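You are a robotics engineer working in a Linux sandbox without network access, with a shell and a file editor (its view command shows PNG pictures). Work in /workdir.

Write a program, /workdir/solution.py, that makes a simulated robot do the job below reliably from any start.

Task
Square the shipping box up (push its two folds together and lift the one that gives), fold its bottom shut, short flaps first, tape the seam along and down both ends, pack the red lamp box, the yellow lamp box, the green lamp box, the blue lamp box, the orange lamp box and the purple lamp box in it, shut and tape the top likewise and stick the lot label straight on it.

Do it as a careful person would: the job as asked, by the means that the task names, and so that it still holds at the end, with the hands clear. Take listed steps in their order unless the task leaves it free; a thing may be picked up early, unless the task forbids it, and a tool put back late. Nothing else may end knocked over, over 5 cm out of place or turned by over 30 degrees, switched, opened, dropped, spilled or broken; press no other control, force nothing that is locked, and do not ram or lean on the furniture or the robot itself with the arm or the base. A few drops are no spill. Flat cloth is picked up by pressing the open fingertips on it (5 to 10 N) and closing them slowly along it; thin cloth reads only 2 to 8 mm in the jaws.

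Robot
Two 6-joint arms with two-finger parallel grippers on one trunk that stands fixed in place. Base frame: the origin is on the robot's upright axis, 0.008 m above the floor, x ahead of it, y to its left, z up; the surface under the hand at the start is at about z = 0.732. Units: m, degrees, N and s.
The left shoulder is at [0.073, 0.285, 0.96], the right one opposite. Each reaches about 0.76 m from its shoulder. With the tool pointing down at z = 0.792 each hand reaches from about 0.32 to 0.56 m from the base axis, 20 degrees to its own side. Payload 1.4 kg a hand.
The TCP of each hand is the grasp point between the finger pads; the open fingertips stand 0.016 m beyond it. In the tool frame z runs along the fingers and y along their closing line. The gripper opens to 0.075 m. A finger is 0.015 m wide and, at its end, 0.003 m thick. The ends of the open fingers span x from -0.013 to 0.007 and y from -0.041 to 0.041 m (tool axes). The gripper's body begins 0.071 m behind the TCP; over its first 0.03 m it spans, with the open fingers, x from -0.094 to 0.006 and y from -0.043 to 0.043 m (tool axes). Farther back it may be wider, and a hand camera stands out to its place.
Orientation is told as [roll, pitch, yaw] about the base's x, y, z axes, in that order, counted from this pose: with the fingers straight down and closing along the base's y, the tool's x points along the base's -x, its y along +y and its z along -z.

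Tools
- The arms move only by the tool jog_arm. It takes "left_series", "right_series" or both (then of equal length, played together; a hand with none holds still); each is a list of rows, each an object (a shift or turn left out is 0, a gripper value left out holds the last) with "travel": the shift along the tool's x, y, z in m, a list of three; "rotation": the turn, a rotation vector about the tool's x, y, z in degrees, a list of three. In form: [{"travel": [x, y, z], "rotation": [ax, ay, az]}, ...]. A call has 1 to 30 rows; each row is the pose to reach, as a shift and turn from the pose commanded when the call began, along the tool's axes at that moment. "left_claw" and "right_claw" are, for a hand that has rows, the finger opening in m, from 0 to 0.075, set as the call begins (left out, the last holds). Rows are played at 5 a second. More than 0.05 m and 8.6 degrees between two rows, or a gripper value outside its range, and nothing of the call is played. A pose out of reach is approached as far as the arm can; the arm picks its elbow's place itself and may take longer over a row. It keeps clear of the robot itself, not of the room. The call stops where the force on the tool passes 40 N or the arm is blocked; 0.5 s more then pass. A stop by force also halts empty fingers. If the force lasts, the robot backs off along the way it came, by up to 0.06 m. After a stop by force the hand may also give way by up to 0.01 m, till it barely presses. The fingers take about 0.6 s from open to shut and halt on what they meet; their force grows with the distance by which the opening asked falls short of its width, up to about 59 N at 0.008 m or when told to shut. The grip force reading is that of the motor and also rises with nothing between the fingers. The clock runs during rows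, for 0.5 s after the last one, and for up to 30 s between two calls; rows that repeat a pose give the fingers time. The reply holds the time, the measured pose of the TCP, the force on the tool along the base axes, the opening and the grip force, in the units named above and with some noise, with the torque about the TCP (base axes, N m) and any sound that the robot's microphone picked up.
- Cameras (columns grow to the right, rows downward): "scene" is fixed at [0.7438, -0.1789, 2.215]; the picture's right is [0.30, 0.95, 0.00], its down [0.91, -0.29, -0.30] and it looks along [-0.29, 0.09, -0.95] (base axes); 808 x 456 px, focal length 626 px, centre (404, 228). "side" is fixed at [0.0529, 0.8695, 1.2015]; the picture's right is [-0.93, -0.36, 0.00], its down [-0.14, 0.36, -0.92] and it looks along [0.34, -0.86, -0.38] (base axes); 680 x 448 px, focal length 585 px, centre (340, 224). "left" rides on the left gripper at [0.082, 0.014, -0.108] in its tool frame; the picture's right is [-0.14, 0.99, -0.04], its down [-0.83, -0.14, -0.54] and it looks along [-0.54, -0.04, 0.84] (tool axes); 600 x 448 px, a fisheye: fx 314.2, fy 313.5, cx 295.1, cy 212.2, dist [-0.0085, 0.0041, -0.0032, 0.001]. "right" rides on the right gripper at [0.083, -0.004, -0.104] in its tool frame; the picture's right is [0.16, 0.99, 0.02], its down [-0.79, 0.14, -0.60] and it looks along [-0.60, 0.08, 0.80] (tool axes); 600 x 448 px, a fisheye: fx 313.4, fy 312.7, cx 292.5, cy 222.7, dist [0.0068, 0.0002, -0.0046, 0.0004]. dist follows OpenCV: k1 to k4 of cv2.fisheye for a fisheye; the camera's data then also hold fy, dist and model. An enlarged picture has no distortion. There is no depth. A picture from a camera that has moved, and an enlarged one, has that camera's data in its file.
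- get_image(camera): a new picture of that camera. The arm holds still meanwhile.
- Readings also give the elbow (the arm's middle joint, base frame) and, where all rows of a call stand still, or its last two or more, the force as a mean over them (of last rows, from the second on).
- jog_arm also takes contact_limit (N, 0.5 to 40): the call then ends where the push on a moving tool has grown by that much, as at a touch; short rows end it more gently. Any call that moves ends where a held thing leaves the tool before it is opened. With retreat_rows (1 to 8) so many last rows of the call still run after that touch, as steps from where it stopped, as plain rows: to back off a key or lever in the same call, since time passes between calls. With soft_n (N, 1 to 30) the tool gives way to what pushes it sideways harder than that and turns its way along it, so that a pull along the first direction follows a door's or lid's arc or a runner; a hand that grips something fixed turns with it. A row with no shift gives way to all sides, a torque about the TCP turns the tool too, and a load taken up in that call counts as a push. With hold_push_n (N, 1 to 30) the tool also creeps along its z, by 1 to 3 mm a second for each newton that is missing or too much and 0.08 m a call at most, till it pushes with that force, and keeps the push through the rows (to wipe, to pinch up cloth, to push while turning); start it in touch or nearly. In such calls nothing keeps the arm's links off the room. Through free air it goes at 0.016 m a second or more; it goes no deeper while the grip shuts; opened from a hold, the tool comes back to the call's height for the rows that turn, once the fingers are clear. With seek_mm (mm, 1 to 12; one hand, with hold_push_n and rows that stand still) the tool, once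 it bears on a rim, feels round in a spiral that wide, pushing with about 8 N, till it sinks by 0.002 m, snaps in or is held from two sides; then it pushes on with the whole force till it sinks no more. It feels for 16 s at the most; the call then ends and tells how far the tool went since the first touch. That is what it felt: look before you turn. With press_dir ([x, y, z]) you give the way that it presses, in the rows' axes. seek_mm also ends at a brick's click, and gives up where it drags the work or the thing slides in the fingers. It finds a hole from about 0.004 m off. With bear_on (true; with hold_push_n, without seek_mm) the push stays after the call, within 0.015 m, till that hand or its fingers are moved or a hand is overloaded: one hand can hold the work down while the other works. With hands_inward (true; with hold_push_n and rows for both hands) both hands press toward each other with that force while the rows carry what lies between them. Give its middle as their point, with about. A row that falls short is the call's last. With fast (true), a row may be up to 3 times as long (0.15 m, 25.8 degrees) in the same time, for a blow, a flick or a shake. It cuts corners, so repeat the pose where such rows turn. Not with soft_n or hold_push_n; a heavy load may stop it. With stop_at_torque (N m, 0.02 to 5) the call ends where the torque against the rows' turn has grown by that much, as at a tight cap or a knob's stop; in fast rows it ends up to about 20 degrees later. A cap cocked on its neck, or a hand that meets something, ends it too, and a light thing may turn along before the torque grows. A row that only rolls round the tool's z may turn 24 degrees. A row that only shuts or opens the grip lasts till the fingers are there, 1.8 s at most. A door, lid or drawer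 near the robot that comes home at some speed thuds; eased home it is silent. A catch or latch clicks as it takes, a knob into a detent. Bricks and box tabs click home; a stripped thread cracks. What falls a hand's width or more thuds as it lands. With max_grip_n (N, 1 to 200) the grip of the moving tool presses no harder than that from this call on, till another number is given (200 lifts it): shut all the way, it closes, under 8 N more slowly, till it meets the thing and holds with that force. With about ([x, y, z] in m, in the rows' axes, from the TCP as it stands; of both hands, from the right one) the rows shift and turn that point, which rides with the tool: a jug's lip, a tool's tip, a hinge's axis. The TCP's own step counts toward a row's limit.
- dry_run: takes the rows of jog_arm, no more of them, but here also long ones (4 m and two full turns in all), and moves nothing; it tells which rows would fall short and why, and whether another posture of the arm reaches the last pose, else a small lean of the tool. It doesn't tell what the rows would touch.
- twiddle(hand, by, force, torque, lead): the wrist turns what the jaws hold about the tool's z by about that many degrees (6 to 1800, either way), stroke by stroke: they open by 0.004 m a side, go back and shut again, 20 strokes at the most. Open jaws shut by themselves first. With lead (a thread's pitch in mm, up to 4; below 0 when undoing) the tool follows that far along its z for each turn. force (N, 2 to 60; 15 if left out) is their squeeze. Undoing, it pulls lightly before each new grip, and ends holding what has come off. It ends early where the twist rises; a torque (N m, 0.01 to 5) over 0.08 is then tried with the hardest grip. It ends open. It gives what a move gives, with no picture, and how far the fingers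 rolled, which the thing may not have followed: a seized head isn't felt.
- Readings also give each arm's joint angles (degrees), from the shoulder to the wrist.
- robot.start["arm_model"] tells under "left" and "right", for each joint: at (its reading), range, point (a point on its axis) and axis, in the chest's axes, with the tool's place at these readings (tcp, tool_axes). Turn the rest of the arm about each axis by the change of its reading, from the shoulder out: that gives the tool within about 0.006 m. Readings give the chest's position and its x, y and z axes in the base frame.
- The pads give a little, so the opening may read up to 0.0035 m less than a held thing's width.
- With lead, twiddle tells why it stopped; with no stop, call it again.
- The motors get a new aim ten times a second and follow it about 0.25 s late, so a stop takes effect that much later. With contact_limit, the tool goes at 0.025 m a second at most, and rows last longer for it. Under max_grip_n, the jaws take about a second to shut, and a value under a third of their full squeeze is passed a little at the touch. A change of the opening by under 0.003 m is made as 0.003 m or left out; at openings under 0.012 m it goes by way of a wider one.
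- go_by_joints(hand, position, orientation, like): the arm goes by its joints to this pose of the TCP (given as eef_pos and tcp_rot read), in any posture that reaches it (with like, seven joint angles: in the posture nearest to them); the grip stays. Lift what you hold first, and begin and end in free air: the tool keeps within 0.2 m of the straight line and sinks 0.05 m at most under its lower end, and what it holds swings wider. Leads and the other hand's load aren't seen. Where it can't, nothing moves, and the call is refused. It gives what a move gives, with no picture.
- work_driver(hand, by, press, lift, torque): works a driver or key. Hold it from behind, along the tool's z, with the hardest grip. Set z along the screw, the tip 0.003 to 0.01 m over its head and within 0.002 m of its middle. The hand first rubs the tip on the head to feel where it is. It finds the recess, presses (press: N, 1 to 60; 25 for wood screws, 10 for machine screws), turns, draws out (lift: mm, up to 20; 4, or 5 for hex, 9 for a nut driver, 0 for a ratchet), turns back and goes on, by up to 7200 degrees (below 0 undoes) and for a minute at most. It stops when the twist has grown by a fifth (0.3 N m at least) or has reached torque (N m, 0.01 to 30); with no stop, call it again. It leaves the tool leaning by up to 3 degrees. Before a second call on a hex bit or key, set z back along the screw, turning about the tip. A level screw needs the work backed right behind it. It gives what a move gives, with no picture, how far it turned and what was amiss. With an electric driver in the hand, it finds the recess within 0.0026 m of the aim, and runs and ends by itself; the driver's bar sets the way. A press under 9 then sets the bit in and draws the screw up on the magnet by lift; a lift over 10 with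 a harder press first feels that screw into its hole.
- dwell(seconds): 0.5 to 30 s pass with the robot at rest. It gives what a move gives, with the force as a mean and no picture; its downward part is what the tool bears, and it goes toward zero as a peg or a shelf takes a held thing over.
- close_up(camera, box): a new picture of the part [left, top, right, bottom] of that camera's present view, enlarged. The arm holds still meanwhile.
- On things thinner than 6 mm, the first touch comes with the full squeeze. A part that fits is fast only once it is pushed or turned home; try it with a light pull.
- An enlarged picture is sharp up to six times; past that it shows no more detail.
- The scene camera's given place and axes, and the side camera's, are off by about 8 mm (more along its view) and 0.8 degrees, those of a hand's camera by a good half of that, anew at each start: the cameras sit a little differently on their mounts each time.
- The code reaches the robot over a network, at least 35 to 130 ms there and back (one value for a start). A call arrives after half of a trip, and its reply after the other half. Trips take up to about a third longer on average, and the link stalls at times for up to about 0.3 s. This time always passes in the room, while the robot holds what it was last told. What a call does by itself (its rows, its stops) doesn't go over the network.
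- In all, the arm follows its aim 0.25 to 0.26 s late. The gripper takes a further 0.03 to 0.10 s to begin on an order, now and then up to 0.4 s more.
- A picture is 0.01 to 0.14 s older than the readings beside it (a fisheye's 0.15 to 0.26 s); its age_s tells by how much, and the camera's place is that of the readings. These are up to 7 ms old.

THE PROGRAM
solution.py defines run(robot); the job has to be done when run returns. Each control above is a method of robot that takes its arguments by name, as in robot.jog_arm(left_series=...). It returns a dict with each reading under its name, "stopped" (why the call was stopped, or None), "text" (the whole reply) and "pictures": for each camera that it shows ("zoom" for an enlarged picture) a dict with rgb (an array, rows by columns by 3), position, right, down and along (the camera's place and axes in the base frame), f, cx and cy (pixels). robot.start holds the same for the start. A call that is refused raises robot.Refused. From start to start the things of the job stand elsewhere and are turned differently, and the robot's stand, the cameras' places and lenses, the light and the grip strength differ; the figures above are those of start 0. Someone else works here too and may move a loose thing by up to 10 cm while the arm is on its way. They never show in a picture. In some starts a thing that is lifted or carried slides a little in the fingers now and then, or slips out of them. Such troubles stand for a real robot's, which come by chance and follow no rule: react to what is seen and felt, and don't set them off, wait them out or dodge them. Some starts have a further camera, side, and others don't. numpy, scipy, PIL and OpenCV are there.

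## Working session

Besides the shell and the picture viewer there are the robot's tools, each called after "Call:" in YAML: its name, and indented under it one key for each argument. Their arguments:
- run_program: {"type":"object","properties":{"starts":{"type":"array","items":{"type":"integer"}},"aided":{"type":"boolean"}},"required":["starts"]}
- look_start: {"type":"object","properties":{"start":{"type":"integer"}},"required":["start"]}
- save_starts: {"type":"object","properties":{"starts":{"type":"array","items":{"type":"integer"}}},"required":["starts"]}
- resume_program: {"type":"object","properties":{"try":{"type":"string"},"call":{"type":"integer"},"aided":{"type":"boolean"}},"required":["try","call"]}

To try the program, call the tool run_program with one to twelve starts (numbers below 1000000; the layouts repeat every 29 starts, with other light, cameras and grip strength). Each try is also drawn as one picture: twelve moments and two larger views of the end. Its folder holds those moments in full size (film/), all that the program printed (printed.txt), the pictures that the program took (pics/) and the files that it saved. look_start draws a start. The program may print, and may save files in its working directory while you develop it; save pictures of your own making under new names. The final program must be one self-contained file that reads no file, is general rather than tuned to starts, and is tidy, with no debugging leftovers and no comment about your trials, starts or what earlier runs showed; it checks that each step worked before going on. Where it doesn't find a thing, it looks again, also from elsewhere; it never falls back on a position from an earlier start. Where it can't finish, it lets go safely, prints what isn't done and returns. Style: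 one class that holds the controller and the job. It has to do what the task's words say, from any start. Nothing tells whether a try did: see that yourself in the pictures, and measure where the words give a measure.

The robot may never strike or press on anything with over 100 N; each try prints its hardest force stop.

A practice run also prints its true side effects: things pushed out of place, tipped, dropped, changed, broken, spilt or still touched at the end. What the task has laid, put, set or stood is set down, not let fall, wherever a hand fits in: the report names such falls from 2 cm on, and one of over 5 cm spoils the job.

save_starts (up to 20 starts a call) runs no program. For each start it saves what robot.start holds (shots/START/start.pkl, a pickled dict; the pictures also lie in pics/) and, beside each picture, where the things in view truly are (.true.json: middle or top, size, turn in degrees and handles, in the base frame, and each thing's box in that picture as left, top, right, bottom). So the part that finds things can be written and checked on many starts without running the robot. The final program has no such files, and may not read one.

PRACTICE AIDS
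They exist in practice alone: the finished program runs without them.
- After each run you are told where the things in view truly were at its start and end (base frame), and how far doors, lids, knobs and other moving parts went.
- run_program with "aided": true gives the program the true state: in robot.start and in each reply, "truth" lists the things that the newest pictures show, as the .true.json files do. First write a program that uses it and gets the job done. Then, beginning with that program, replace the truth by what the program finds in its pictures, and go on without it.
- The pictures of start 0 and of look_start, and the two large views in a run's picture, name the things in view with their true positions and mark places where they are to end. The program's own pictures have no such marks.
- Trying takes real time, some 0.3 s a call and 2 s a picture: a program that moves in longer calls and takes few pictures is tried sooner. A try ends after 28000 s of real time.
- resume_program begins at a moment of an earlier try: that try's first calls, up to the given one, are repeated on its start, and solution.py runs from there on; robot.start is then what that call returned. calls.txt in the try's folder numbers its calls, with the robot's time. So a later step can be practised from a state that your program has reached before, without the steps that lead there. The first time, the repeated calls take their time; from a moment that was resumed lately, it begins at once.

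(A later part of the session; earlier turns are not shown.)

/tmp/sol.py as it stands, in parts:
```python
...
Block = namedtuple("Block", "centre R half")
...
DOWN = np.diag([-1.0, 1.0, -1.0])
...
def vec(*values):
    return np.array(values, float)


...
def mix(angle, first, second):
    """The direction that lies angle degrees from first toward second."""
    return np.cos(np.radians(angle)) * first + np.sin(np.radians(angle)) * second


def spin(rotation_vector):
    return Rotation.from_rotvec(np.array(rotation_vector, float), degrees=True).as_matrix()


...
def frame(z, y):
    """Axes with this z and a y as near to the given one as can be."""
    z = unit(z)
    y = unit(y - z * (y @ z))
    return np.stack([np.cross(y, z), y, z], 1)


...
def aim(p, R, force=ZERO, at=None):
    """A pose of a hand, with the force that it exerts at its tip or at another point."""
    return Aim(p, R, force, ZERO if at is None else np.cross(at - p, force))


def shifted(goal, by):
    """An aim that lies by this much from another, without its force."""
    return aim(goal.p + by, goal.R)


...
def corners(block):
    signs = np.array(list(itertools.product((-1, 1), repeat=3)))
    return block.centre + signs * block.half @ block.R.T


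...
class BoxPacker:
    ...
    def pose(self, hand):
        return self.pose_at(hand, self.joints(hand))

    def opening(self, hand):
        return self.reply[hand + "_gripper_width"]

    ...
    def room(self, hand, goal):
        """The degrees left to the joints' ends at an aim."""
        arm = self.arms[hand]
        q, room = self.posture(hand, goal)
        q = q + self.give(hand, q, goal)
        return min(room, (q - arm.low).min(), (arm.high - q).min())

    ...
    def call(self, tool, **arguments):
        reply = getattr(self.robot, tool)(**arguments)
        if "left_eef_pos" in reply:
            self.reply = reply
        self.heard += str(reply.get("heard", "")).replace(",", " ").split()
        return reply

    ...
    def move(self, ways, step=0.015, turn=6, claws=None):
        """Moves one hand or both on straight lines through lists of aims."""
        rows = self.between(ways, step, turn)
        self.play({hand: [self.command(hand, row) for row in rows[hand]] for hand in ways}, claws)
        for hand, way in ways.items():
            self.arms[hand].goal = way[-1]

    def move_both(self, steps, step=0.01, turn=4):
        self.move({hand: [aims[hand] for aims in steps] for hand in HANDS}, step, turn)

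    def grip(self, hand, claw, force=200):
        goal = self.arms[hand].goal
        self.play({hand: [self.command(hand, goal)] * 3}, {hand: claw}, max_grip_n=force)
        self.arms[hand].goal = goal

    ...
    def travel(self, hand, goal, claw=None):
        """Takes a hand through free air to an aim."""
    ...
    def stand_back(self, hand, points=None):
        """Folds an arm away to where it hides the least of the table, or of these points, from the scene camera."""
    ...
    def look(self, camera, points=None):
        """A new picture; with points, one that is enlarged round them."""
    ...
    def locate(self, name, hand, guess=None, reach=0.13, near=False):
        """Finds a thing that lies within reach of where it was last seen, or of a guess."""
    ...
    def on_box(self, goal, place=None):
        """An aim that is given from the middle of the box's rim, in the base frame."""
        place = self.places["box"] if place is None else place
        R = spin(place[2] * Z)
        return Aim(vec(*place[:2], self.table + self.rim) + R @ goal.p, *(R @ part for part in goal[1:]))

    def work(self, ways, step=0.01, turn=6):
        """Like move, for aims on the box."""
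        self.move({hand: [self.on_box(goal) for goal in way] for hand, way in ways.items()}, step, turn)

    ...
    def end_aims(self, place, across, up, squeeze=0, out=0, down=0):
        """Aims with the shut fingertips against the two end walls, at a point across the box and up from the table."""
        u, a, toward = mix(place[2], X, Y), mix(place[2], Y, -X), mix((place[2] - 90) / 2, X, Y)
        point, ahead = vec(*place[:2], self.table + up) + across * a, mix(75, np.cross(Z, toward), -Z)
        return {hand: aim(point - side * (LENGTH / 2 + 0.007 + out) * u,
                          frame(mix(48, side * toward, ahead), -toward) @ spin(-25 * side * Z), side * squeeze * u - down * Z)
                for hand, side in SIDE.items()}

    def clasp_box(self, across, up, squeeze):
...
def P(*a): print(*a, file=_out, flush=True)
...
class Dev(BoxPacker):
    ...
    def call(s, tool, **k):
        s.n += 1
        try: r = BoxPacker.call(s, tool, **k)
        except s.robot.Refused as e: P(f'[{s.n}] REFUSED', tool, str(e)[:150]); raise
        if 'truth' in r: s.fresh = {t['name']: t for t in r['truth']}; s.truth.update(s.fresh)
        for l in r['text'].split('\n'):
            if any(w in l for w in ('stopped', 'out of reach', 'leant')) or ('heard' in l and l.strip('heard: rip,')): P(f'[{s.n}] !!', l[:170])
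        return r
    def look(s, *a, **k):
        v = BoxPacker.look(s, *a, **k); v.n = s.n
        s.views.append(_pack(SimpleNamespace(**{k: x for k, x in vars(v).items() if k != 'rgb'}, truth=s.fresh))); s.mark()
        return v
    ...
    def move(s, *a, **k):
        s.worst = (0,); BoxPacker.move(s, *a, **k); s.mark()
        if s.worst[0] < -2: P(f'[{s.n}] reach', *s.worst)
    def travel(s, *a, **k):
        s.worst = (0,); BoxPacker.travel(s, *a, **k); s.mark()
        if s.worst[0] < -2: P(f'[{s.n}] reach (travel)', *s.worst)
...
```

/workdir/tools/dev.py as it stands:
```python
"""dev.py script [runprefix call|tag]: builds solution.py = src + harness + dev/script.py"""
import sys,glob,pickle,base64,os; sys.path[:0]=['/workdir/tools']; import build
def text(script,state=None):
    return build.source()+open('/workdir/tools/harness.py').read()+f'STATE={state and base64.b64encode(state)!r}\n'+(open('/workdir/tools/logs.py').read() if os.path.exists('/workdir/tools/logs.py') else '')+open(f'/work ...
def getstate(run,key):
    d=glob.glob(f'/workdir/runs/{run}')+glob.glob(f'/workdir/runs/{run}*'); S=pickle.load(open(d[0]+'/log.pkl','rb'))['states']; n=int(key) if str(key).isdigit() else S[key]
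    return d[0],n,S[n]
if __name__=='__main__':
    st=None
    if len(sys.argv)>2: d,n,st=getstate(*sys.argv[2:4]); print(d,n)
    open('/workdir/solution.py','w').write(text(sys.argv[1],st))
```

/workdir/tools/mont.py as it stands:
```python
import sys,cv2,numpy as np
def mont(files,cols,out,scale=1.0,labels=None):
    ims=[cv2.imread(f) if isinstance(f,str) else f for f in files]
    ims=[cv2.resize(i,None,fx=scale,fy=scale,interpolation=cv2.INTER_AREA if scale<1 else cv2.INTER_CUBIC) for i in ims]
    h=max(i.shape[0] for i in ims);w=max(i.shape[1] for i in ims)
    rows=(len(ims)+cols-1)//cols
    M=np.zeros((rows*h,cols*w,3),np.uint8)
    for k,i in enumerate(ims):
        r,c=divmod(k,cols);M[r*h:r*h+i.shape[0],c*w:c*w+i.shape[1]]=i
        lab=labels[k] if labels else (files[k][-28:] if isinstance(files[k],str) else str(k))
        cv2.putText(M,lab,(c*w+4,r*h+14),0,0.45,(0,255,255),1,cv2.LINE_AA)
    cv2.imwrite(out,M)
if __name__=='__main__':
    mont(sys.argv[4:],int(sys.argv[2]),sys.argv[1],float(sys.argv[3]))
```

View /workdir/view/a.png

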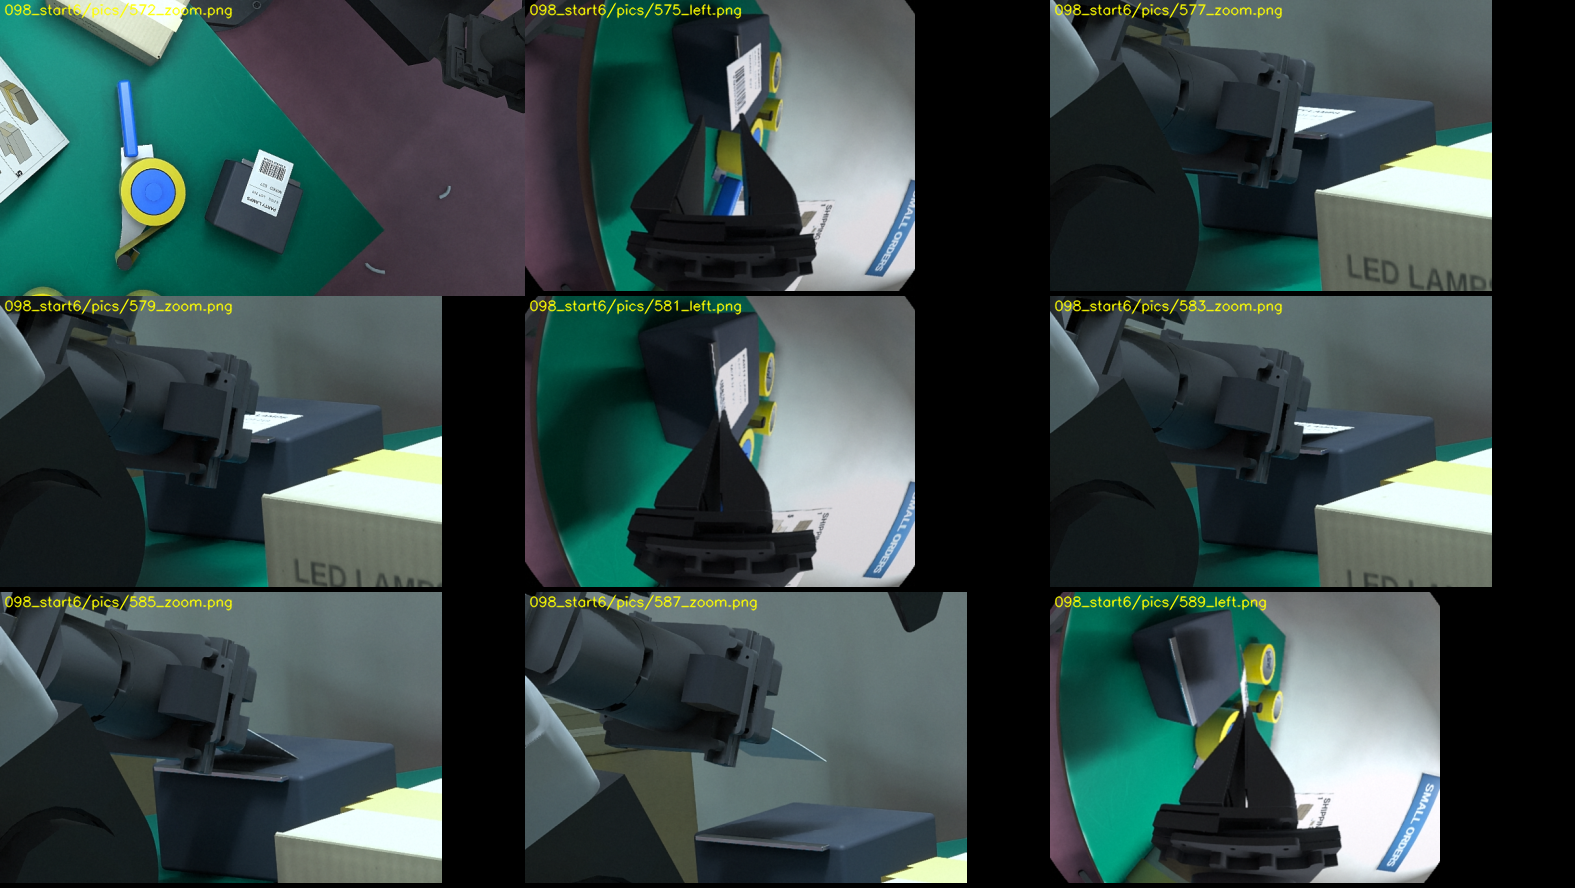

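```bash
cd /workdir && cat > dev/d11.py <<'E'
def pinch(p,R,pitch,skew,flip,back=0,up=0):
    T=R@frame(mix(skew,mix(pitch,Y,-Z),-X),flip*mix(pitch,Z,Y))
    return aim(p+R@vec(0,-0.032,up)-back*T[:,2],T)
def see(s,tag,size=.06,cam='side'):
    s.look(cam,corners(Block(s.on_box(aim(vec(0,-.037,.01),DOWN)).p,np.eye(3),np.full(3,size)))); t=s.fresh.get('lot label',{})
    P(f'[{s.n}]',tag,t.get('centre'),t.get('yaw'),t.get('tilt'),t.get('foot_top_z'),'open',s.opening('left'),s.reply['left_ft_force'],s.pose('left').p, s.fresh.get('shipping box',{}).get('centre'))
def main(s):
    k,f=s.lab
    P(s.locate('box','right'))
    T=s.on_box(aim(vec(0,-.037,.004),spin(-90*Z))); P(T.p)
    u=T.R[:,1]
    s.travel('left',shifted(pinch(T.p,T.R,22,k,f,0,.055),.01*u)); see(s,'above',.15,'scene')
    def dab(along,up,force=0): return aim(vec(along,-.037,up),frame(mix(25,-Z,mix(45,Y,-X)),Y),-force*Z)
    P([s.room('right',s.on_box(dab(a,0,8))) for a in (.04,-.04)])
    s.travel('right',s.on_box(dab(.07,.05)),.025); s.look('right')
    s.move({'left':[shifted(pinch(T.p,T.R,22,k,f,0,.035),.01*u)]},.005); see(s,'touch')
    s.move({'left':[shifted(pinch(T.p,T.R,22,k,f,0,.02),.004*u),pinch(T.p,T.R,22,k,f,0,.006)]},.005); see(s,'laid'); s.look('right')
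    s.work({'right':[dab(.03,.02),dab(.03,.002),dab(.03,.002,8)]}); see(s,'press'); s.look('right')
E
./py tools/dev.py d11 098 end
```

```text
/workdir/runs/098_start6 526
```

Call:
resume_program:
  try: "098_start6"
  call: 526
  aided: true

```text
start 6: the program ran to its end; ended at 1007 s after 16 calls; force stops 0; side effects: sc label is still touched; picture: runs/099_start6/film.png
truly, at the start (base frame, m): red lamp box middle [0.498, -0.524, 0.777], turned 70.0 degrees; shipping box inside top [0.45, -0.009, 0.813], turned -81.0 degrees; yellow lamp box middle [0.495, -0.355, 0.777], turned -109.0 degrees; green lamp box middle [0.524, -0.287, 0.777], turned -173.0 degrees; blue lamp box middle [0.408, -0.385, 0.777], turned 87.0 degrees; orange lamp box middle [0.627, -0.336, 0.777], turned 89.0 degrees; purple lamp box middle [0.648, -0.413, 0.777], turned -55.0 degrees; lot label middle [0.488, 0.412, 0.809], turned -63.0 degrees; shipping box left bottom flap middle [0.404, 0.019, 0.743], turned to 0.0 degrees (shut 90.0, open 0.0); shipping box front bottom flap middle [0.406, -0.016, 0.736], turned to 0.0 degrees (shut 90.0, open 0.0); shipping box right bottom flap middle [0.44, -0.198, 0.739], turned to -0.0 degrees (shut 90.0, open 0.0); shipping box back bottom flap middle [0.43, -0.164, 0.745], turned to 0.0 degrees (shut 90.0, open 0.0); shipping box left wall middle [0.493, 0.034, 0.743], turned to 2.0 degrees (shut 90.0, open 0.0); shipping box back wall middle [0.523, -0.149, 0.745], turned to 178.0 degrees (shut 90.0, open 0.0); shipping box left top flap middle [0.581, 0.049, 0.743], turned to 0.0 degrees (shut 90.0, open 0.0); shipping box front top flap middle [0.591, 0.015, 0.736], turned to 0.0 degrees (shut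 90.0, open 0.0)
truly, at the end (base frame, m): shipping box middle [0.532, 0.04, 0.792], turned -71.0 degrees; orange lamp box middle [0.476, -0.066, 0.784], turned -70.0 degrees; lot label middle [0.427, 0.001, 0.857], turned -160.0 degrees; shipping box back top flap middle [0.425, -0.004, 0.847], turned to 90.0 degrees (shut 90.0, open 0.0); shipping box left top flap middle [0.437, 0.082, 0.844], turned to 89.8 degrees (shut 90.0, open 0.0); shipping box right top flap middle [0.483, -0.058, 0.844], turned to 89.9 degrees (shut 90.0, open 0.0); shipping box front top flap middle [0.496, 0.027, 0.847], turned to 90.2 degrees (shut 90.0, open 0.0); shipping box back wall middle [0.389, -0.017, 0.792], turned to 92.4 degrees (shut 90.0, open 0.0); shipping box left wall middle [0.423, 0.117, 0.792], turned to 87.6 degrees (shut 90.0, open 0.0); shipping box right wall middle [0.497, -0.094, 0.792], turned to 87.6 degrees (shut 90.0, open 0.0); shipping box back bottom flap middle [0.425, -0.004, 0.736], turned to 90.0 degrees (shut 90.0, open 0.0); shipping box front bottom flap middle [0.496, 0.027, 0.736], turned to 90.0 degrees (shut 90.0, open 0.0); box leaflet middle [0.791, -0.058, 0.867], turned -90.0 degrees; blue tape gun middle [0.628, 0.269, 0.763], turned 55.0 degrees; label feeder middle [0.522, 0.429, 0.772], turned -63.0 degrees
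truly, parts that move: shipping box left bottom flap turns from 90 (shut) to 0 (open) degrees: 0 at the start, 0 to 0 on the way, 0 at the end; shipping box front bottom flap turns from 90 (shut) to 0 (open) degrees: 0 at the start, 0 to 90 on the way, 90 at the end; shipping box right bottom flap turns from 90 (shut) to 0 (open) degrees: -0 at the start, -0 to -0 on the way, -0 at the end; shipping box back bottom flap turns from 90 (shut) to 0 (open) degrees: 0 at the start, 0 to 90 on the way, 90 at the end; shipping box left wall turns from 90 (shut) to 0 (open) degrees: 2 at the start, 2 to 87.6 on the way, 87.6 at the end; shipping box back wall turns from 90 (shut) to 0 (open) degrees: 178 at the start, 92.4 to 178 on the way, 92.4 at the end; shipping box left top flap turns from 90 (shut) to 0 (open) degrees: 0 at the start, 0 to 89.9 on the way, 89.8 at the end; shipping box front top flap turns from 90 (shut) to 0 (open) degrees: 0 at the start, 0 to 90.2 on the way, 90.2 at the end
```

```bash
cd /workdir && cat runs/099*/out.txt; ./py tools/mont.py view/a.png 3 0.8 $(ls runs/099_start6/pics/*.png | tail -7)
```

```text
   box [  0.461    0.0118 -70.7818  92.315 ] 0.8
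[  0.461    0.0118 -70.7818  92.315 ]
[ 0.4261 -0.0003  0.8521]
[529] above [0.431, 0.001, 0.89] -160.0 31 [0.868, 0.912] open 0.0002 [-1.7, 2.1, 0.5] [0.4199 0.0224 0.907 ] [0.532, 0.04, 0.792]
[np.float64(19.90420718449583), np.float64(8.976246544084077)]
[534] touch [0.431, -0.001, 0.872] -160.0 31 [0.85, 0.894] open 0.0002 [-0.3, 0.0, 1.5] [0.4201 0.021  0.8885] [0.532, 0.04, 0.792]
[536] laid [0.428, 0.001, 0.857] -161.0 5 [0.849, 0.865] open 0.0002 [1.5, 0.4, 1.7] [0.4169 0.0291 0.8603] [0.532, 0.04, 0.792]
[540] press [0.427, 0.001, 0.857] -160.0 8 [0.849, 0.866] open 0.0002 [0.2, -2.2, 1.0] [0.417  0.0292 0.8605] [0.532, 0.04, 0.792]
== [542] t=1007.0 end
```

View /workdir/view/a.png

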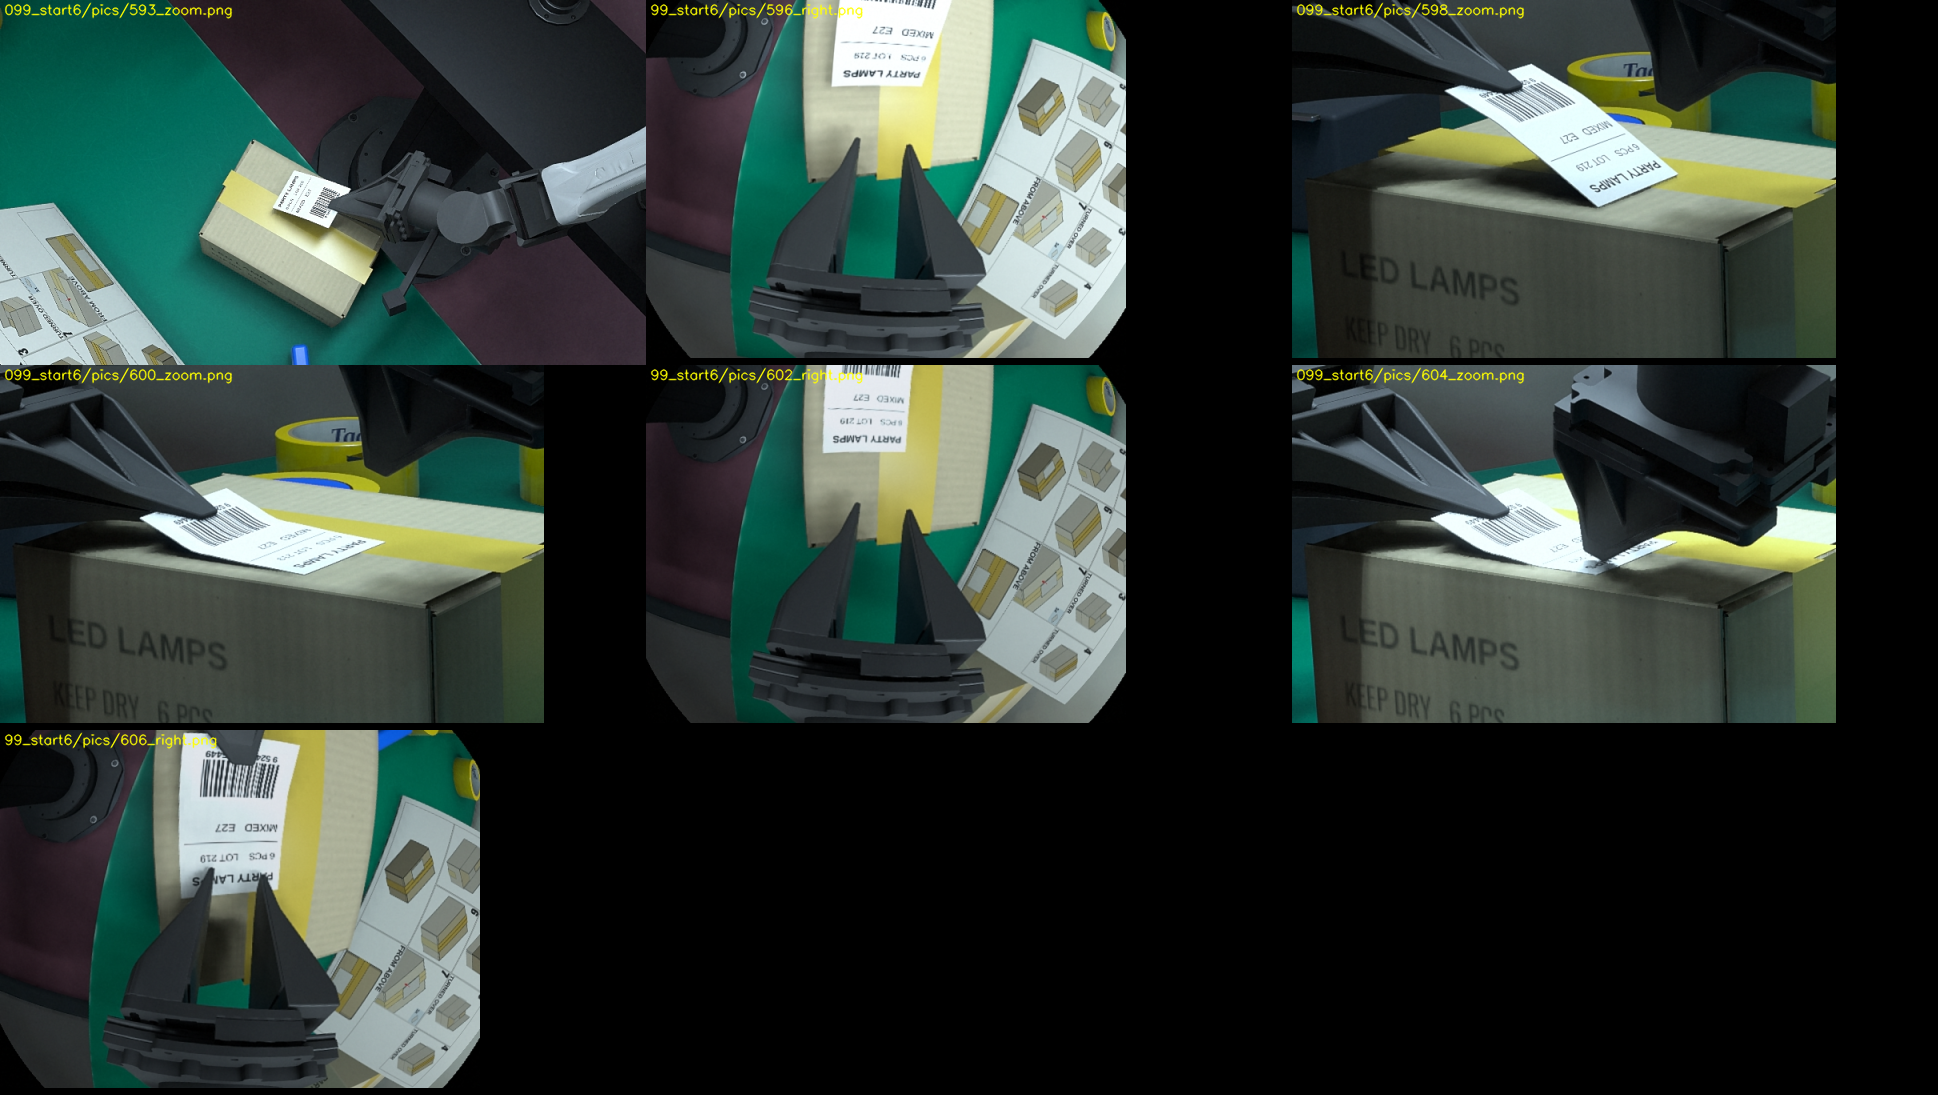

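```bash
cd /workdir && cat > dev/d12.py <<'E'
def pinch(p,R,pitch,skew,flip,back=0,up=0):
    T=R@frame(mix(skew,mix(pitch,Y,-Z),-X),flip*mix(pitch,Z,Y))
    return aim(p+R@vec(0,-0.032,up)-back*T[:,2],T)
def see(s,tag,size=.05,cam='side'):
    s.look(cam,corners(Block(s.on_box(aim(vec(-.01,-.037,.01),DOWN)).p,np.eye(3),np.full(3,size)))); t=s.fresh.get('lot label',{})
    P(f'[{s.n}]',tag,t.get('centre'),t.get('yaw'),t.get('tilt'),t.get('foot_top_z'),'open',s.opening('left'),s.reply['left_ft_force'],s.pose('left').p, s.fresh.get('shipping box',{}).get('centre'))
def main(s):
    k,f=s.lab
    T=s.on_box(aim(vec(0,-.037,.004),spin(-90*Z))); P(T.p)
    u=T.R[:,1]
    def dab(along,up,force=0): return aim(vec(along,-.037,up),frame(mix(25,-Z,mix(45,Y,-X)),Y),-force*Z)
    s.grip('left',.012); see(s,'open')
    g=s.arms['left'].goal
    s.move({'left':[shifted(g,-.008*u)]},.004); see(s,'back8')
    s.move({'left':[shifted(g,-.02*u)]},.004); see(s,'back20')
    s.move({'left':[shifted(g,-.06*u+.02*Z)]},.008); see(s,'back60')
    s.work({'right':[dab(.03,.002),dab(.03,.02)]}); see(s,'free')
    for a in (.01,-.01,-.025,-.038):
        s.work({'right':[dab(a,.015),dab(a,.002),dab(a,.002,8),dab(a,.002,8),dab(a,.002),dab(a,.015)]}); see(s,f'dab{a}')
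    s.stand_back('left'); s.stand_back('right'); see(s,'end'); see(s,'end',.12,'scene')
E
./py tools/dev.py d12 099 end
```

```text
/workdir/runs/099_start6 542
```

Call:
resume_program:
  try: "099_start6"
  call: 542
  aided: true

```text
start 6: the program ran to its end; ended at 1035 s after 22 calls; force stops 0; side effects: none; picture: runs/100_start6/film.png
truly, at the start (base frame, m): red lamp box middle [0.498, -0.524, 0.777], turned 70.0 degrees; shipping box inside top [0.45, -0.009, 0.813], turned -81.0 degrees; yellow lamp box middle [0.495, -0.355, 0.777], turned -109.0 degrees; green lamp box middle [0.524, -0.287, 0.777], turned -173.0 degrees; blue lamp box middle [0.408, -0.385, 0.777], turned 87.0 degrees; orange lamp box middle [0.627, -0.336, 0.777], turned 89.0 degrees; purple lamp box middle [0.648, -0.413, 0.777], turned -55.0 degrees; lot label middle [0.488, 0.412, 0.809], turned -63.0 degrees; shipping box left bottom flap middle [0.404, 0.019, 0.743], turned to 0.0 degrees (shut 90.0, open 0.0); shipping box front bottom flap middle [0.406, -0.016, 0.736], turned to 0.0 degrees (shut 90.0, open 0.0); shipping box right bottom flap middle [0.44, -0.198, 0.739], turned to -0.0 degrees (shut 90.0, open 0.0); shipping box back bottom flap middle [0.43, -0.164, 0.745], turned to 0.0 degrees (shut 90.0, open 0.0); shipping box left wall middle [0.493, 0.034, 0.743], turned to 2.0 degrees (shut 90.0, open 0.0); shipping box back wall middle [0.523, -0.149, 0.745], turned to 178.0 degrees (shut 90.0, open 0.0); shipping box left top flap middle [0.581, 0.049, 0.743], turned to 0.0 degrees (shut 90.0, open 0.0); shipping box front top flap middle [0.591, 0.015, 0.736], turned to 0.0 degrees (shut 90.0, open 0.0)
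truly, at the end (base frame, m): shipping box middle [0.532, 0.04, 0.792], turned -71.0 degrees; lot label middle [0.427, 0.003, 0.849], turned -160.0 degrees; shipping box back top flap middle [0.425, -0.004, 0.847], turned to 90.0 degrees (shut 90.0, open 0.0); shipping box right top flap middle [0.483, -0.058, 0.844], turned to 89.8 degrees (shut 90.0, open 0.0); shipping box back wall middle [0.389, -0.016, 0.792], turned to 92.4 degrees (shut 90.0, open 0.0); shipping box right wall middle [0.497, -0.094, 0.792], turned to 87.6 degrees (shut 90.0, open 0.0); shipping box front top flap middle [0.496, 0.027, 0.847], turned to 90.1 degrees (shut 90.0, open 0.0); shipping box back bottom flap middle [0.425, -0.004, 0.736], turned to 90.0 degrees (shut 90.0, open 0.0); shipping box left top flap middle [0.437, 0.082, 0.844], turned to 89.8 degrees (shut 90.0, open 0.0); label feeder middle [0.522, 0.429, 0.772], turned -63.0 degrees; shipping box left wall middle [0.423, 0.117, 0.792], turned to 87.6 degrees (shut 90.0, open 0.0)
truly, parts that move: shipping box left bottom flap turns from 90 (shut) to 0 (open) degrees: 0 at the start, 0 to 0 on the way, 0 at the end; shipping box front bottom flap turns from 90 (shut) to 0 (open) degrees: 0 at the start, 0 to 90 on the way, 90 at the end; shipping box right bottom flap turns from 90 (shut) to 0 (open) degrees: -0 at the start, -0 to -0 on the way, -0 at the end; shipping box back bottom flap turns from 90 (shut) to 0 (open) degrees: 0 at the start, 0 to 90 on the way, 90 at the end; shipping box left wall turns from 90 (shut) to 0 (open) degrees: 2 at the start, 2 to 87.6 on the way, 87.6 at the end; shipping box back wall turns from 90 (shut) to 0 (open) degrees: 178 at the start, 92.4 to 178 on the way, 92.4 at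 the end; shipping box left top flap turns from 90 (shut) to 0 (open) degrees: 0 at the start, 0 to 89.9 on the way, 89.8 at the end; shipping box front top flap turns from 90 (shut) to 0 (open) degrees: 0 at the start, 0 to 90.2 on the way, 90.1 at the end
```

```bash
cd /workdir && cat runs/100*/out.txt; ./py tools/mont.py view/a.png 4 0.65 $(ls runs/100_start6/pics/*.png | tail -11)
```

```text
[ 0.4261 -0.0003  0.8521]
[544] open [0.427, 0.002, 0.855] -160.0 7 [0.849, 0.861] open 0.0124 [0.2, -0.2, 0.3] [0.4163 0.0289 0.861 ] [0.532, 0.04, 0.792]
[546] back8 [0.427, 0.002, 0.852] -160.0 4 [0.849, 0.855] open 0.0122 [1.6, -1.7, -1.0] [0.4142 0.0361 0.8591] [0.532, 0.04, 0.792]
[548] back20 [0.427, 0.002, 0.851] -160.0 4 [0.849, 0.853] open 0.0124 [1.3, -1.7, -1.1] [0.411  0.0478 0.8588] [0.532, 0.04, 0.792]
[550] back60 [0.427, 0.002, 0.851] -160.0 4 [0.849, 0.853] open 0.0124 [0.9, -1.3, -1.7] [0.3967 0.0857 0.8774] [0.532, 0.04, 0.792]
[552] free [0.427, 0.003, 0.85] -160.0 0 [0.849, 0.85] open 0.0124 [1.6, -0.8, -0.1] [0.3967 0.0856 0.8773] [0.532, 0.04, 0.792]
[554] dab0.01 [0.427, 0.003, 0.849] -160.0 0 [0.849, 0.85] open 0.0124 [0.4, -0.8, -0.8] [0.3967 0.0856 0.8773] [0.532, 0.04, 0.792]
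[556] dab-0.01 [0.427, 0.003, 0.849] -160.0 0 [0.849, 0.85] open 0.0124 [0.6, -1.1, -0.8] [0.3967 0.0856 0.8773] [0.532, 0.04, 0.792]
[558] dab-0.025 [0.427, 0.003, 0.849] -160.0 0 [0.849, 0.85] open 0.0124 [-0.2, -1.6, -0.4] [0.3967 0.0856 0.8773] [0.532, 0.04, 0.792]
[560] dab-0.038 [0.427, 0.003, 0.849] -160.0 0 [0.849, 0.85] open 0.0124 [0.3, -1.0, -1.5] [0.3967 0.0856 0.8773] [0.532, 0.04, 0.792]
[563] end [0.427, 0.003, 0.849] -160.0 0 [0.849, 0.85] open 0.0124 [0.2, -0.4, -0.5] [0.2146 0.3904 1.0608] [0.532, 0.04, 0.792]
[564] end [0.427, 0.003, 0.849] -160.0 0 [0.849, 0.85] open 0.0124 [0.2, -0.4, -0.5] [0.2146 0.3904 1.0608] [0.532, 0.04, 0.792]
== [564] t=1035.1 end
```

View /workdir/view/a.png

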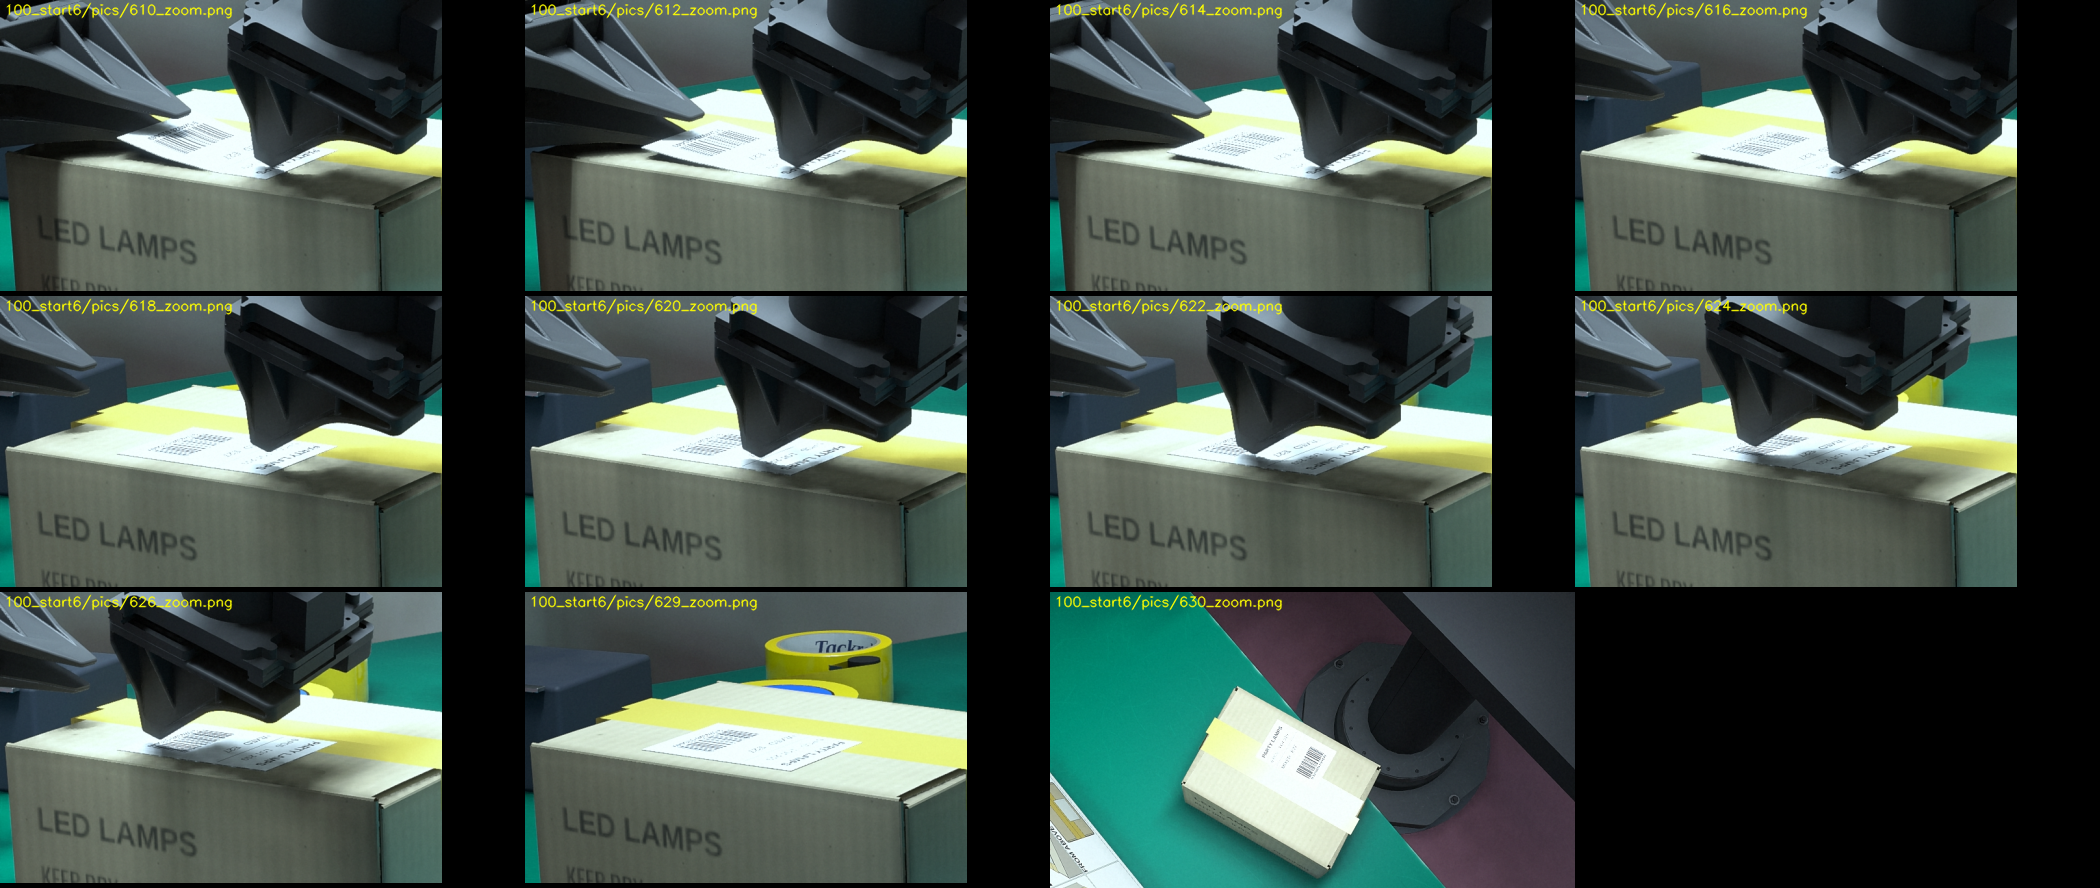

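```bash
cd /workdir && cat > dev/d13.py <<'E'
def main(s):
    place=s.clasp_box(0.03,0.035,14)
    s.move_both([s.end_aims(place,*pt,14) for pt in ((0.03,0.07),(0.02,0.13),(0.01,0.17),(0,0.21))],0.006)
    for i in range(2):
        s.call('dwell',seconds=2)
        s.look('side',corners(Block(vec(*place[:2],s.table+.15),np.eye(3),np.full(3,.13)))); P(s.fresh.get('lot label'),s.fresh.get('shipping box'))
    s.look('left'); P(s.fresh.get('lot label')); s.look('right'); P(s.fresh.get('lot label'))
E
./py tools/dev.py d13 100 end
```

```text
/workdir/runs/100_start6 564
```

Call:
resume_program:
  try: "100_start6"
  call: 564
  aided: true

```text
start 6: the program ran to its end; ended at 1059 s after 15 calls; force stops 0; side effects: small carton right is still touched; small carton left is still touched; picture: runs/101_start6/film.png
truly, at the start (base frame, m): red lamp box middle [0.498, -0.524, 0.777], turned 70.0 degrees; shipping box inside top [0.45, -0.009, 0.813], turned -81.0 degrees; yellow lamp box middle [0.495, -0.355, 0.777], turned -109.0 degrees; green lamp box middle [0.524, -0.287, 0.777], turned -173.0 degrees; blue lamp box middle [0.408, -0.385, 0.777], turned 87.0 degrees; orange lamp box middle [0.627, -0.336, 0.777], turned 89.0 degrees; purple lamp box middle [0.648, -0.413, 0.777], turned -55.0 degrees; lot label middle [0.488, 0.412, 0.809], turned -63.0 degrees; shipping box left bottom flap middle [0.404, 0.019, 0.743], turned to 0.0 degrees (shut 90.0, open 0.0); shipping box front bottom flap middle [0.406, -0.016, 0.736], turned to 0.0 degrees (shut 90.0, open 0.0); shipping box right bottom flap middle [0.44, -0.198, 0.739], turned to -0.0 degrees (shut 90.0, open 0.0); shipping box back bottom flap middle [0.43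, -0.164, 0.745], turned to 0.0 degrees (shut 90.0, open 0.0); shipping box left wall middle [0.493, 0.034, 0.743], turned to 2.0 degrees (shut 90.0, open 0.0); shipping box back wall middle [0.523, -0.149, 0.745], turned to 178.0 degrees (shut 90.0, open 0.0); shipping box left top flap middle [0.581, 0.049, 0.743], turned to 0.0 degrees (shut 90.0, open 0.0); shipping box front top flap middle [0.591, 0.015, 0.736], turned to 0.0 degrees (shut 90.0, open 0.0)
truly, at the end (base frame, m): shipping box middle [0.42, 0.005, 0.977], turned -73.0 degrees; shipping box inside top [0.488, 0.027, 0.921], turned -73.0 degrees; lot label middle [0.402, 0.001, 0.853], turned 19.0 degrees; shipping box left wall middle [0.412, 0.118, 0.907], turned to 87.6 degrees (shut 90.0, open 0.0); shipping box right wall middle [0.477, -0.096, 0.902], turned to 87.6 degrees (shut 90.0, open 0.0); shipping box right bottom flap middle [0.513, -0.046, 0.919], turned to 89.7 degrees (shut 90.0, open 0.0); shipping box left bottom flap middle [0.469, 0.095, 0.925], turned to 89.7 degrees (shut 90.0, open 0.0); shipping box left top flap middle [0.375, 0.067, 0.891], turned to 89.7 degrees (shut 90.0, open 0.0); shipping box right top flap middle [0.419, -0.074, 0.885], turned to 89.7 degrees (shut 90.0, open 0.0); shipping box front bottom flap middle [0.482, 0.024, 0.96], turned to 90.0 degrees (shut 90.0, open 0.0); shipping box back bottom flap middle [0.507, 0.027, 0.886], turned to 90.0 degrees (shut 90.0, open 0.0); shipping box front top flap middle [0.381, -0.006, 0.923], turned to 90.0 degrees (shut 90.0, open 0.0); shipping box back top flap middle [0.406, -0.003, 0.85], turned to 90.0 degrees (shut 90.0, open 0.0); shipping box back wall middle [0.469, 0.016, 0.832], turned to 92.5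 degrees (shut 90.0, open 0.0); box leaflet middle [0.791, -0.058, 0.867], turned -90.0 degrees; blue tape gun middle [0.628, 0.269, 0.763], turned 55.0 degrees
truly, parts that move: shipping box left bottom flap turns from 90 (shut) to 0 (open) degrees: 0 at the start, 0 to 89.7 on the way, 89.7 at the end; shipping box front bottom flap turns from 90 (shut) to 0 (open) degrees: 0 at the start, 0 to 90 on the way, 90 at the end; shipping box right bottom flap turns from 90 (shut) to 0 (open) degrees: -0 at the start, -0 to 89.7 on the way, 89.7 at the end; shipping box back bottom flap turns from 90 (shut) to 0 (open) degrees: 0 at the start, 0 to 90 on the way, 90 at the end; shipping box left wall turns from 90 (shut) to 0 (open) degrees: 2 at the start, 2 to 87.6 on the way, 87.6 at the end; shipping box back wall turns from 90 (shut) to 0 (open) degrees: 178 at the start, 92.4 to 178 on the way, 92.5 at the end; shipping box left top flap turns from 90 (shut) to 0 (open) degrees: 0 at the start, 0 to 89.8 on the way, 89.7 at the end; shipping box front top flap turns from 90 (shut) to 0 (open) degrees: 0 at the start, 0 to 90.2 on the way, 90 at the end
```

```bash
cd /workdir && cat runs/101*/out.txt; ./py tools/mont.py view/a.png 3 0.7 $(ls runs/101_start6/pics/*.png | tail -3)
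```

```text
   box [  0.4609   0.0121 -70.7448  92.3388] 0.82
   apart 0.2217977744404745
{'name': 'lot label', 'centre': [0.402, 0.001, 0.853], 'size': [0.06, 0.09, 0.0], 'yaw': 19.0, 'tilt': 109, 'foot_top_z': [0.824, 0.882]} {'name': 'shipping box', 'centre': [0.42, 0.005, 0.977], 'size': [0.22, 0.111, 0.004], 'yaw': -73.0, 'tilt': 161, 'foot_top_z': [0.956, 0.999]}
{'name': 'lot label', 'centre': [0.402, 0.001, 0.853], 'size': [0.06, 0.09, 0.0], 'yaw': 19.0, 'tilt': 109, 'foot_top_z': [0.824, 0.882]} {'name': 'shipping box', 'centre': [0.42, 0.005, 0.977], 'size': [0.22, 0.111, 0.004], 'yaw': -73.0, 'tilt': 161, 'foot_top_z': [0.955, 0.999]}
{'name': 'lot label', 'centre': [0.402, 0.001, 0.853], 'size': [0.06, 0.09, 0.0], 'yaw': 19.0, 'tilt': 109, 'foot_top_z': [0.824, 0.882]}
{'name': 'lot label', 'centre': [0.402, 0.001, 0.853], 'size': [0.06, 0.09, 0.0], 'yaw': 19.0, 'tilt': 109, 'foot_top_z': [0.824, 0.882]}
== [579] t=1059.3 end
```

View /workdir/view/a.png

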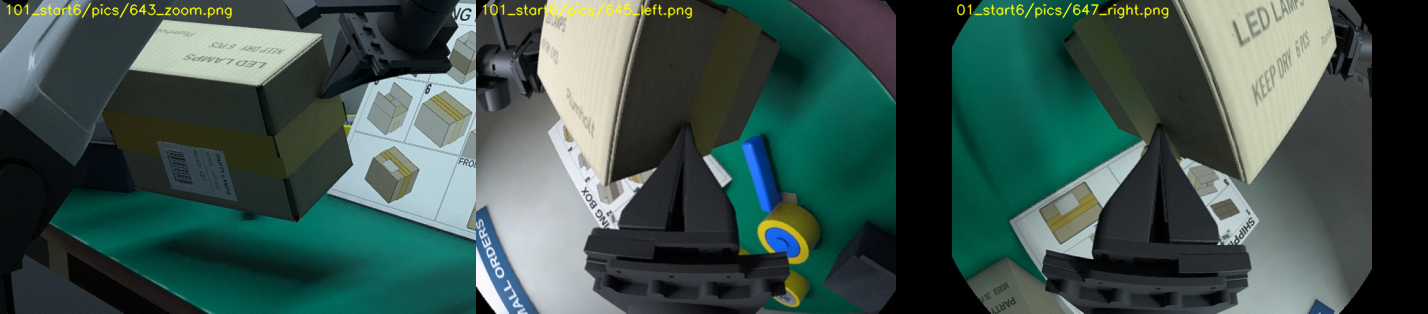

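```bash
cd /workdir && cat tools/ed.py && ls runs/090_start6 && cat tools/drycheck3.py tools/drycheck2.py tools/both.sh tools/dry2.py
```

```text
def sub(f,a,b,n=1):
    f='/workdir/'+f if '/' in f else __import__('glob').glob(f'/workdir/src/{f}*')[0]; s=open(f).read()
    assert s.count(a)>=1 and (n==0 or s.count(a)==n),(f,a,s.count(a)); open(f,'w').write(s.replace(a,b))
def method(f,name,new):
    import re
    f=__import__('glob').glob(f'/workdir/src/{f}*')[0]; s=open(f).read()
    m=re.search(r'(    @staticmethod\n)?    def %s\(.*?\n\n(?=    def |    @|    # ---|\Z)'%name,s,re.S); assert m,name
    open(f,'w').write(s[:m.start()]+(new.strip('\n')+'\n\n' if new else '')+s[m.end():])
calls.txt
film
film.png
log.pkl
out.txt
pics
printed.txt
solution.py
from off import *
for n in map(int,sys.argv[1:]):
    b=squared(n); t=time.process_time(); del b.obstacles['carton']; b.note('box',b.work_place()); b.spot_lamp=lambda *a:None; E=[]; tk=b.take
    def take(name,hand,best,*a):
        if name in HUES:
            h=best(); e=b.lamp_ease(name,b.places[name],h); l=np.degrees(np.arccos(-h.R[2,2])); b.W=a[-1]
            if l>1 or e<.6: E.append(f'{name[0]}{l:.0f}:{e:.1f}')
        else: b.W=.021
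        return tk(name,hand,best,*a)
    b.take=take
    try:
        b.turn_over(); p=b.places['box']
        for name,slot in zip(HUES,SLOTS):
            if name in b.places: b.pack(name,slot)
        b.slide_box(b.work_place()); w=b.places['box']; b.shut_flaps(); b.tape()
    except RuntimeError as e: print(n,e,[f.name for f in traceback.extract_tb(e.__traceback__)][1:4],traceback.extract_tb(e.__traceback__)[1].line); continue
    print(n,*p[:3].round(2),'|',*w[:3].round(2),*E,issues(b,[('take','gun'),('set_down','gun')]+[(w,k) for k in HUES for w in('take','set_down')]),'cpu',round(time.process_time()-t),flush=True)
from off import *
for n in map(int,sys.argv[1:]):
    b=squared(n); t=time.process_time(); g=b.places['gun']; h=0
    try:
        b.stand_up(); p=b.places['box']; b.shut_flaps(); b.tape(); e=max(b.taping_ease(p,h) for h in b.gun_holds(True)); b.turn_over()
    except RuntimeError as e: print(e,[f.name for f in traceback.extract_tb(e.__traceback__)][1:4],traceback.extract_tb(e.__traceback__)[1].line); continue
    print(n,*p[:3].round(3),'in%.2f'%b.on_map(b.inland,p),'%.1f'%e,'reparked'*(g is not b.places['gun']),issues(b,[('take','gun'),('lay_gun','gun'),('set_down','gun')]),'cpu',round(time.process_time()-t),flush=True)
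#!/bin/bash
# runs a script over all layouts on two cores
cd /workdir; export OMP_NUM_THREADS=1 OPENBLAS_NUM_THREADS=1
./py $1 $(seq 0 14) > /tmp/o1 2>&1 & ./py $1 $(seq 15 29) > /tmp/o2 2>&1; wait; cat /tmp/o1 /tmp/o2 | cut -c1-${2:-220}
"""dry2.py start: runs solution.py against a kinematic stand-in that always shows the start pictures"""
import sys,os,runpy,numpy as np; sys.path[:0]=['/workdir/tools','/workdir/exp']
from lib0 import rv,rpy,torpy,Arm,V,tov; import truth as T
class Fake:
    class Refused(Exception): pass
    def __init__(s,S):
        s.S=S; s.A={h:Arm(S['arm_model'][h]) for h in('left','right')}; s.t=0
        s.pose={h:(V(*S[h+'_eef_pos']),rpy(*S[h+'_tcp_rot'])) for h in s.A}; s.w={h:.075 for h in s.A}; s.start=s.rep()
    def rep(s):
        r=dict(s.S); r['stopped']=None; r['text']=''; r['clock']=round(s.t)
        for h in s.A: r[h+'_eef_pos']=s.pose[h][0]; r[h+'_tcp_rot']=torpy(s.pose[h][1]); r[h+'_gripper_width']=s.w[h]
        r['pictures']=dict(s.S['pictures'],zoom=s.S['pictures']['scene']); return r
    def jog_arm(s,**k):
        for h in s.A:
            s.w[h]=k.get(h+'_claw',s.w[h]); p,R=s.pose[h]
            for x in k.get(h+'_series',[]):
                n=(p+R@x['travel'],R@rv(x['rotation'])); assert np.linalg.norm(n[0]-s.pose[h][0])<.05 and np.linalg.norm(tov(n[1]@s.pose[h][1].T))<8.6; s.pose[h]=n
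        s.t+=0.6+0.2*max(len(k.get(h+'_series',[])) for h in s.A); return s.rep()
    def go_by_joints(s,hand,position,orientation,like=None): s.pose[hand]=(V(*position),rpy(*orientation)); return s.rep()
    def __getattr__(s,n): return lambda **k:s.rep()
if __name__=='__main__':
    os.makedirs('/tmp/dry',exist_ok=True); os.chdir('/tmp/dry'); runpy.run_path('/workdir/solution.py')['run'](Fake(T.start(int(sys.argv[1])))); print(open('out.txt').read())
```

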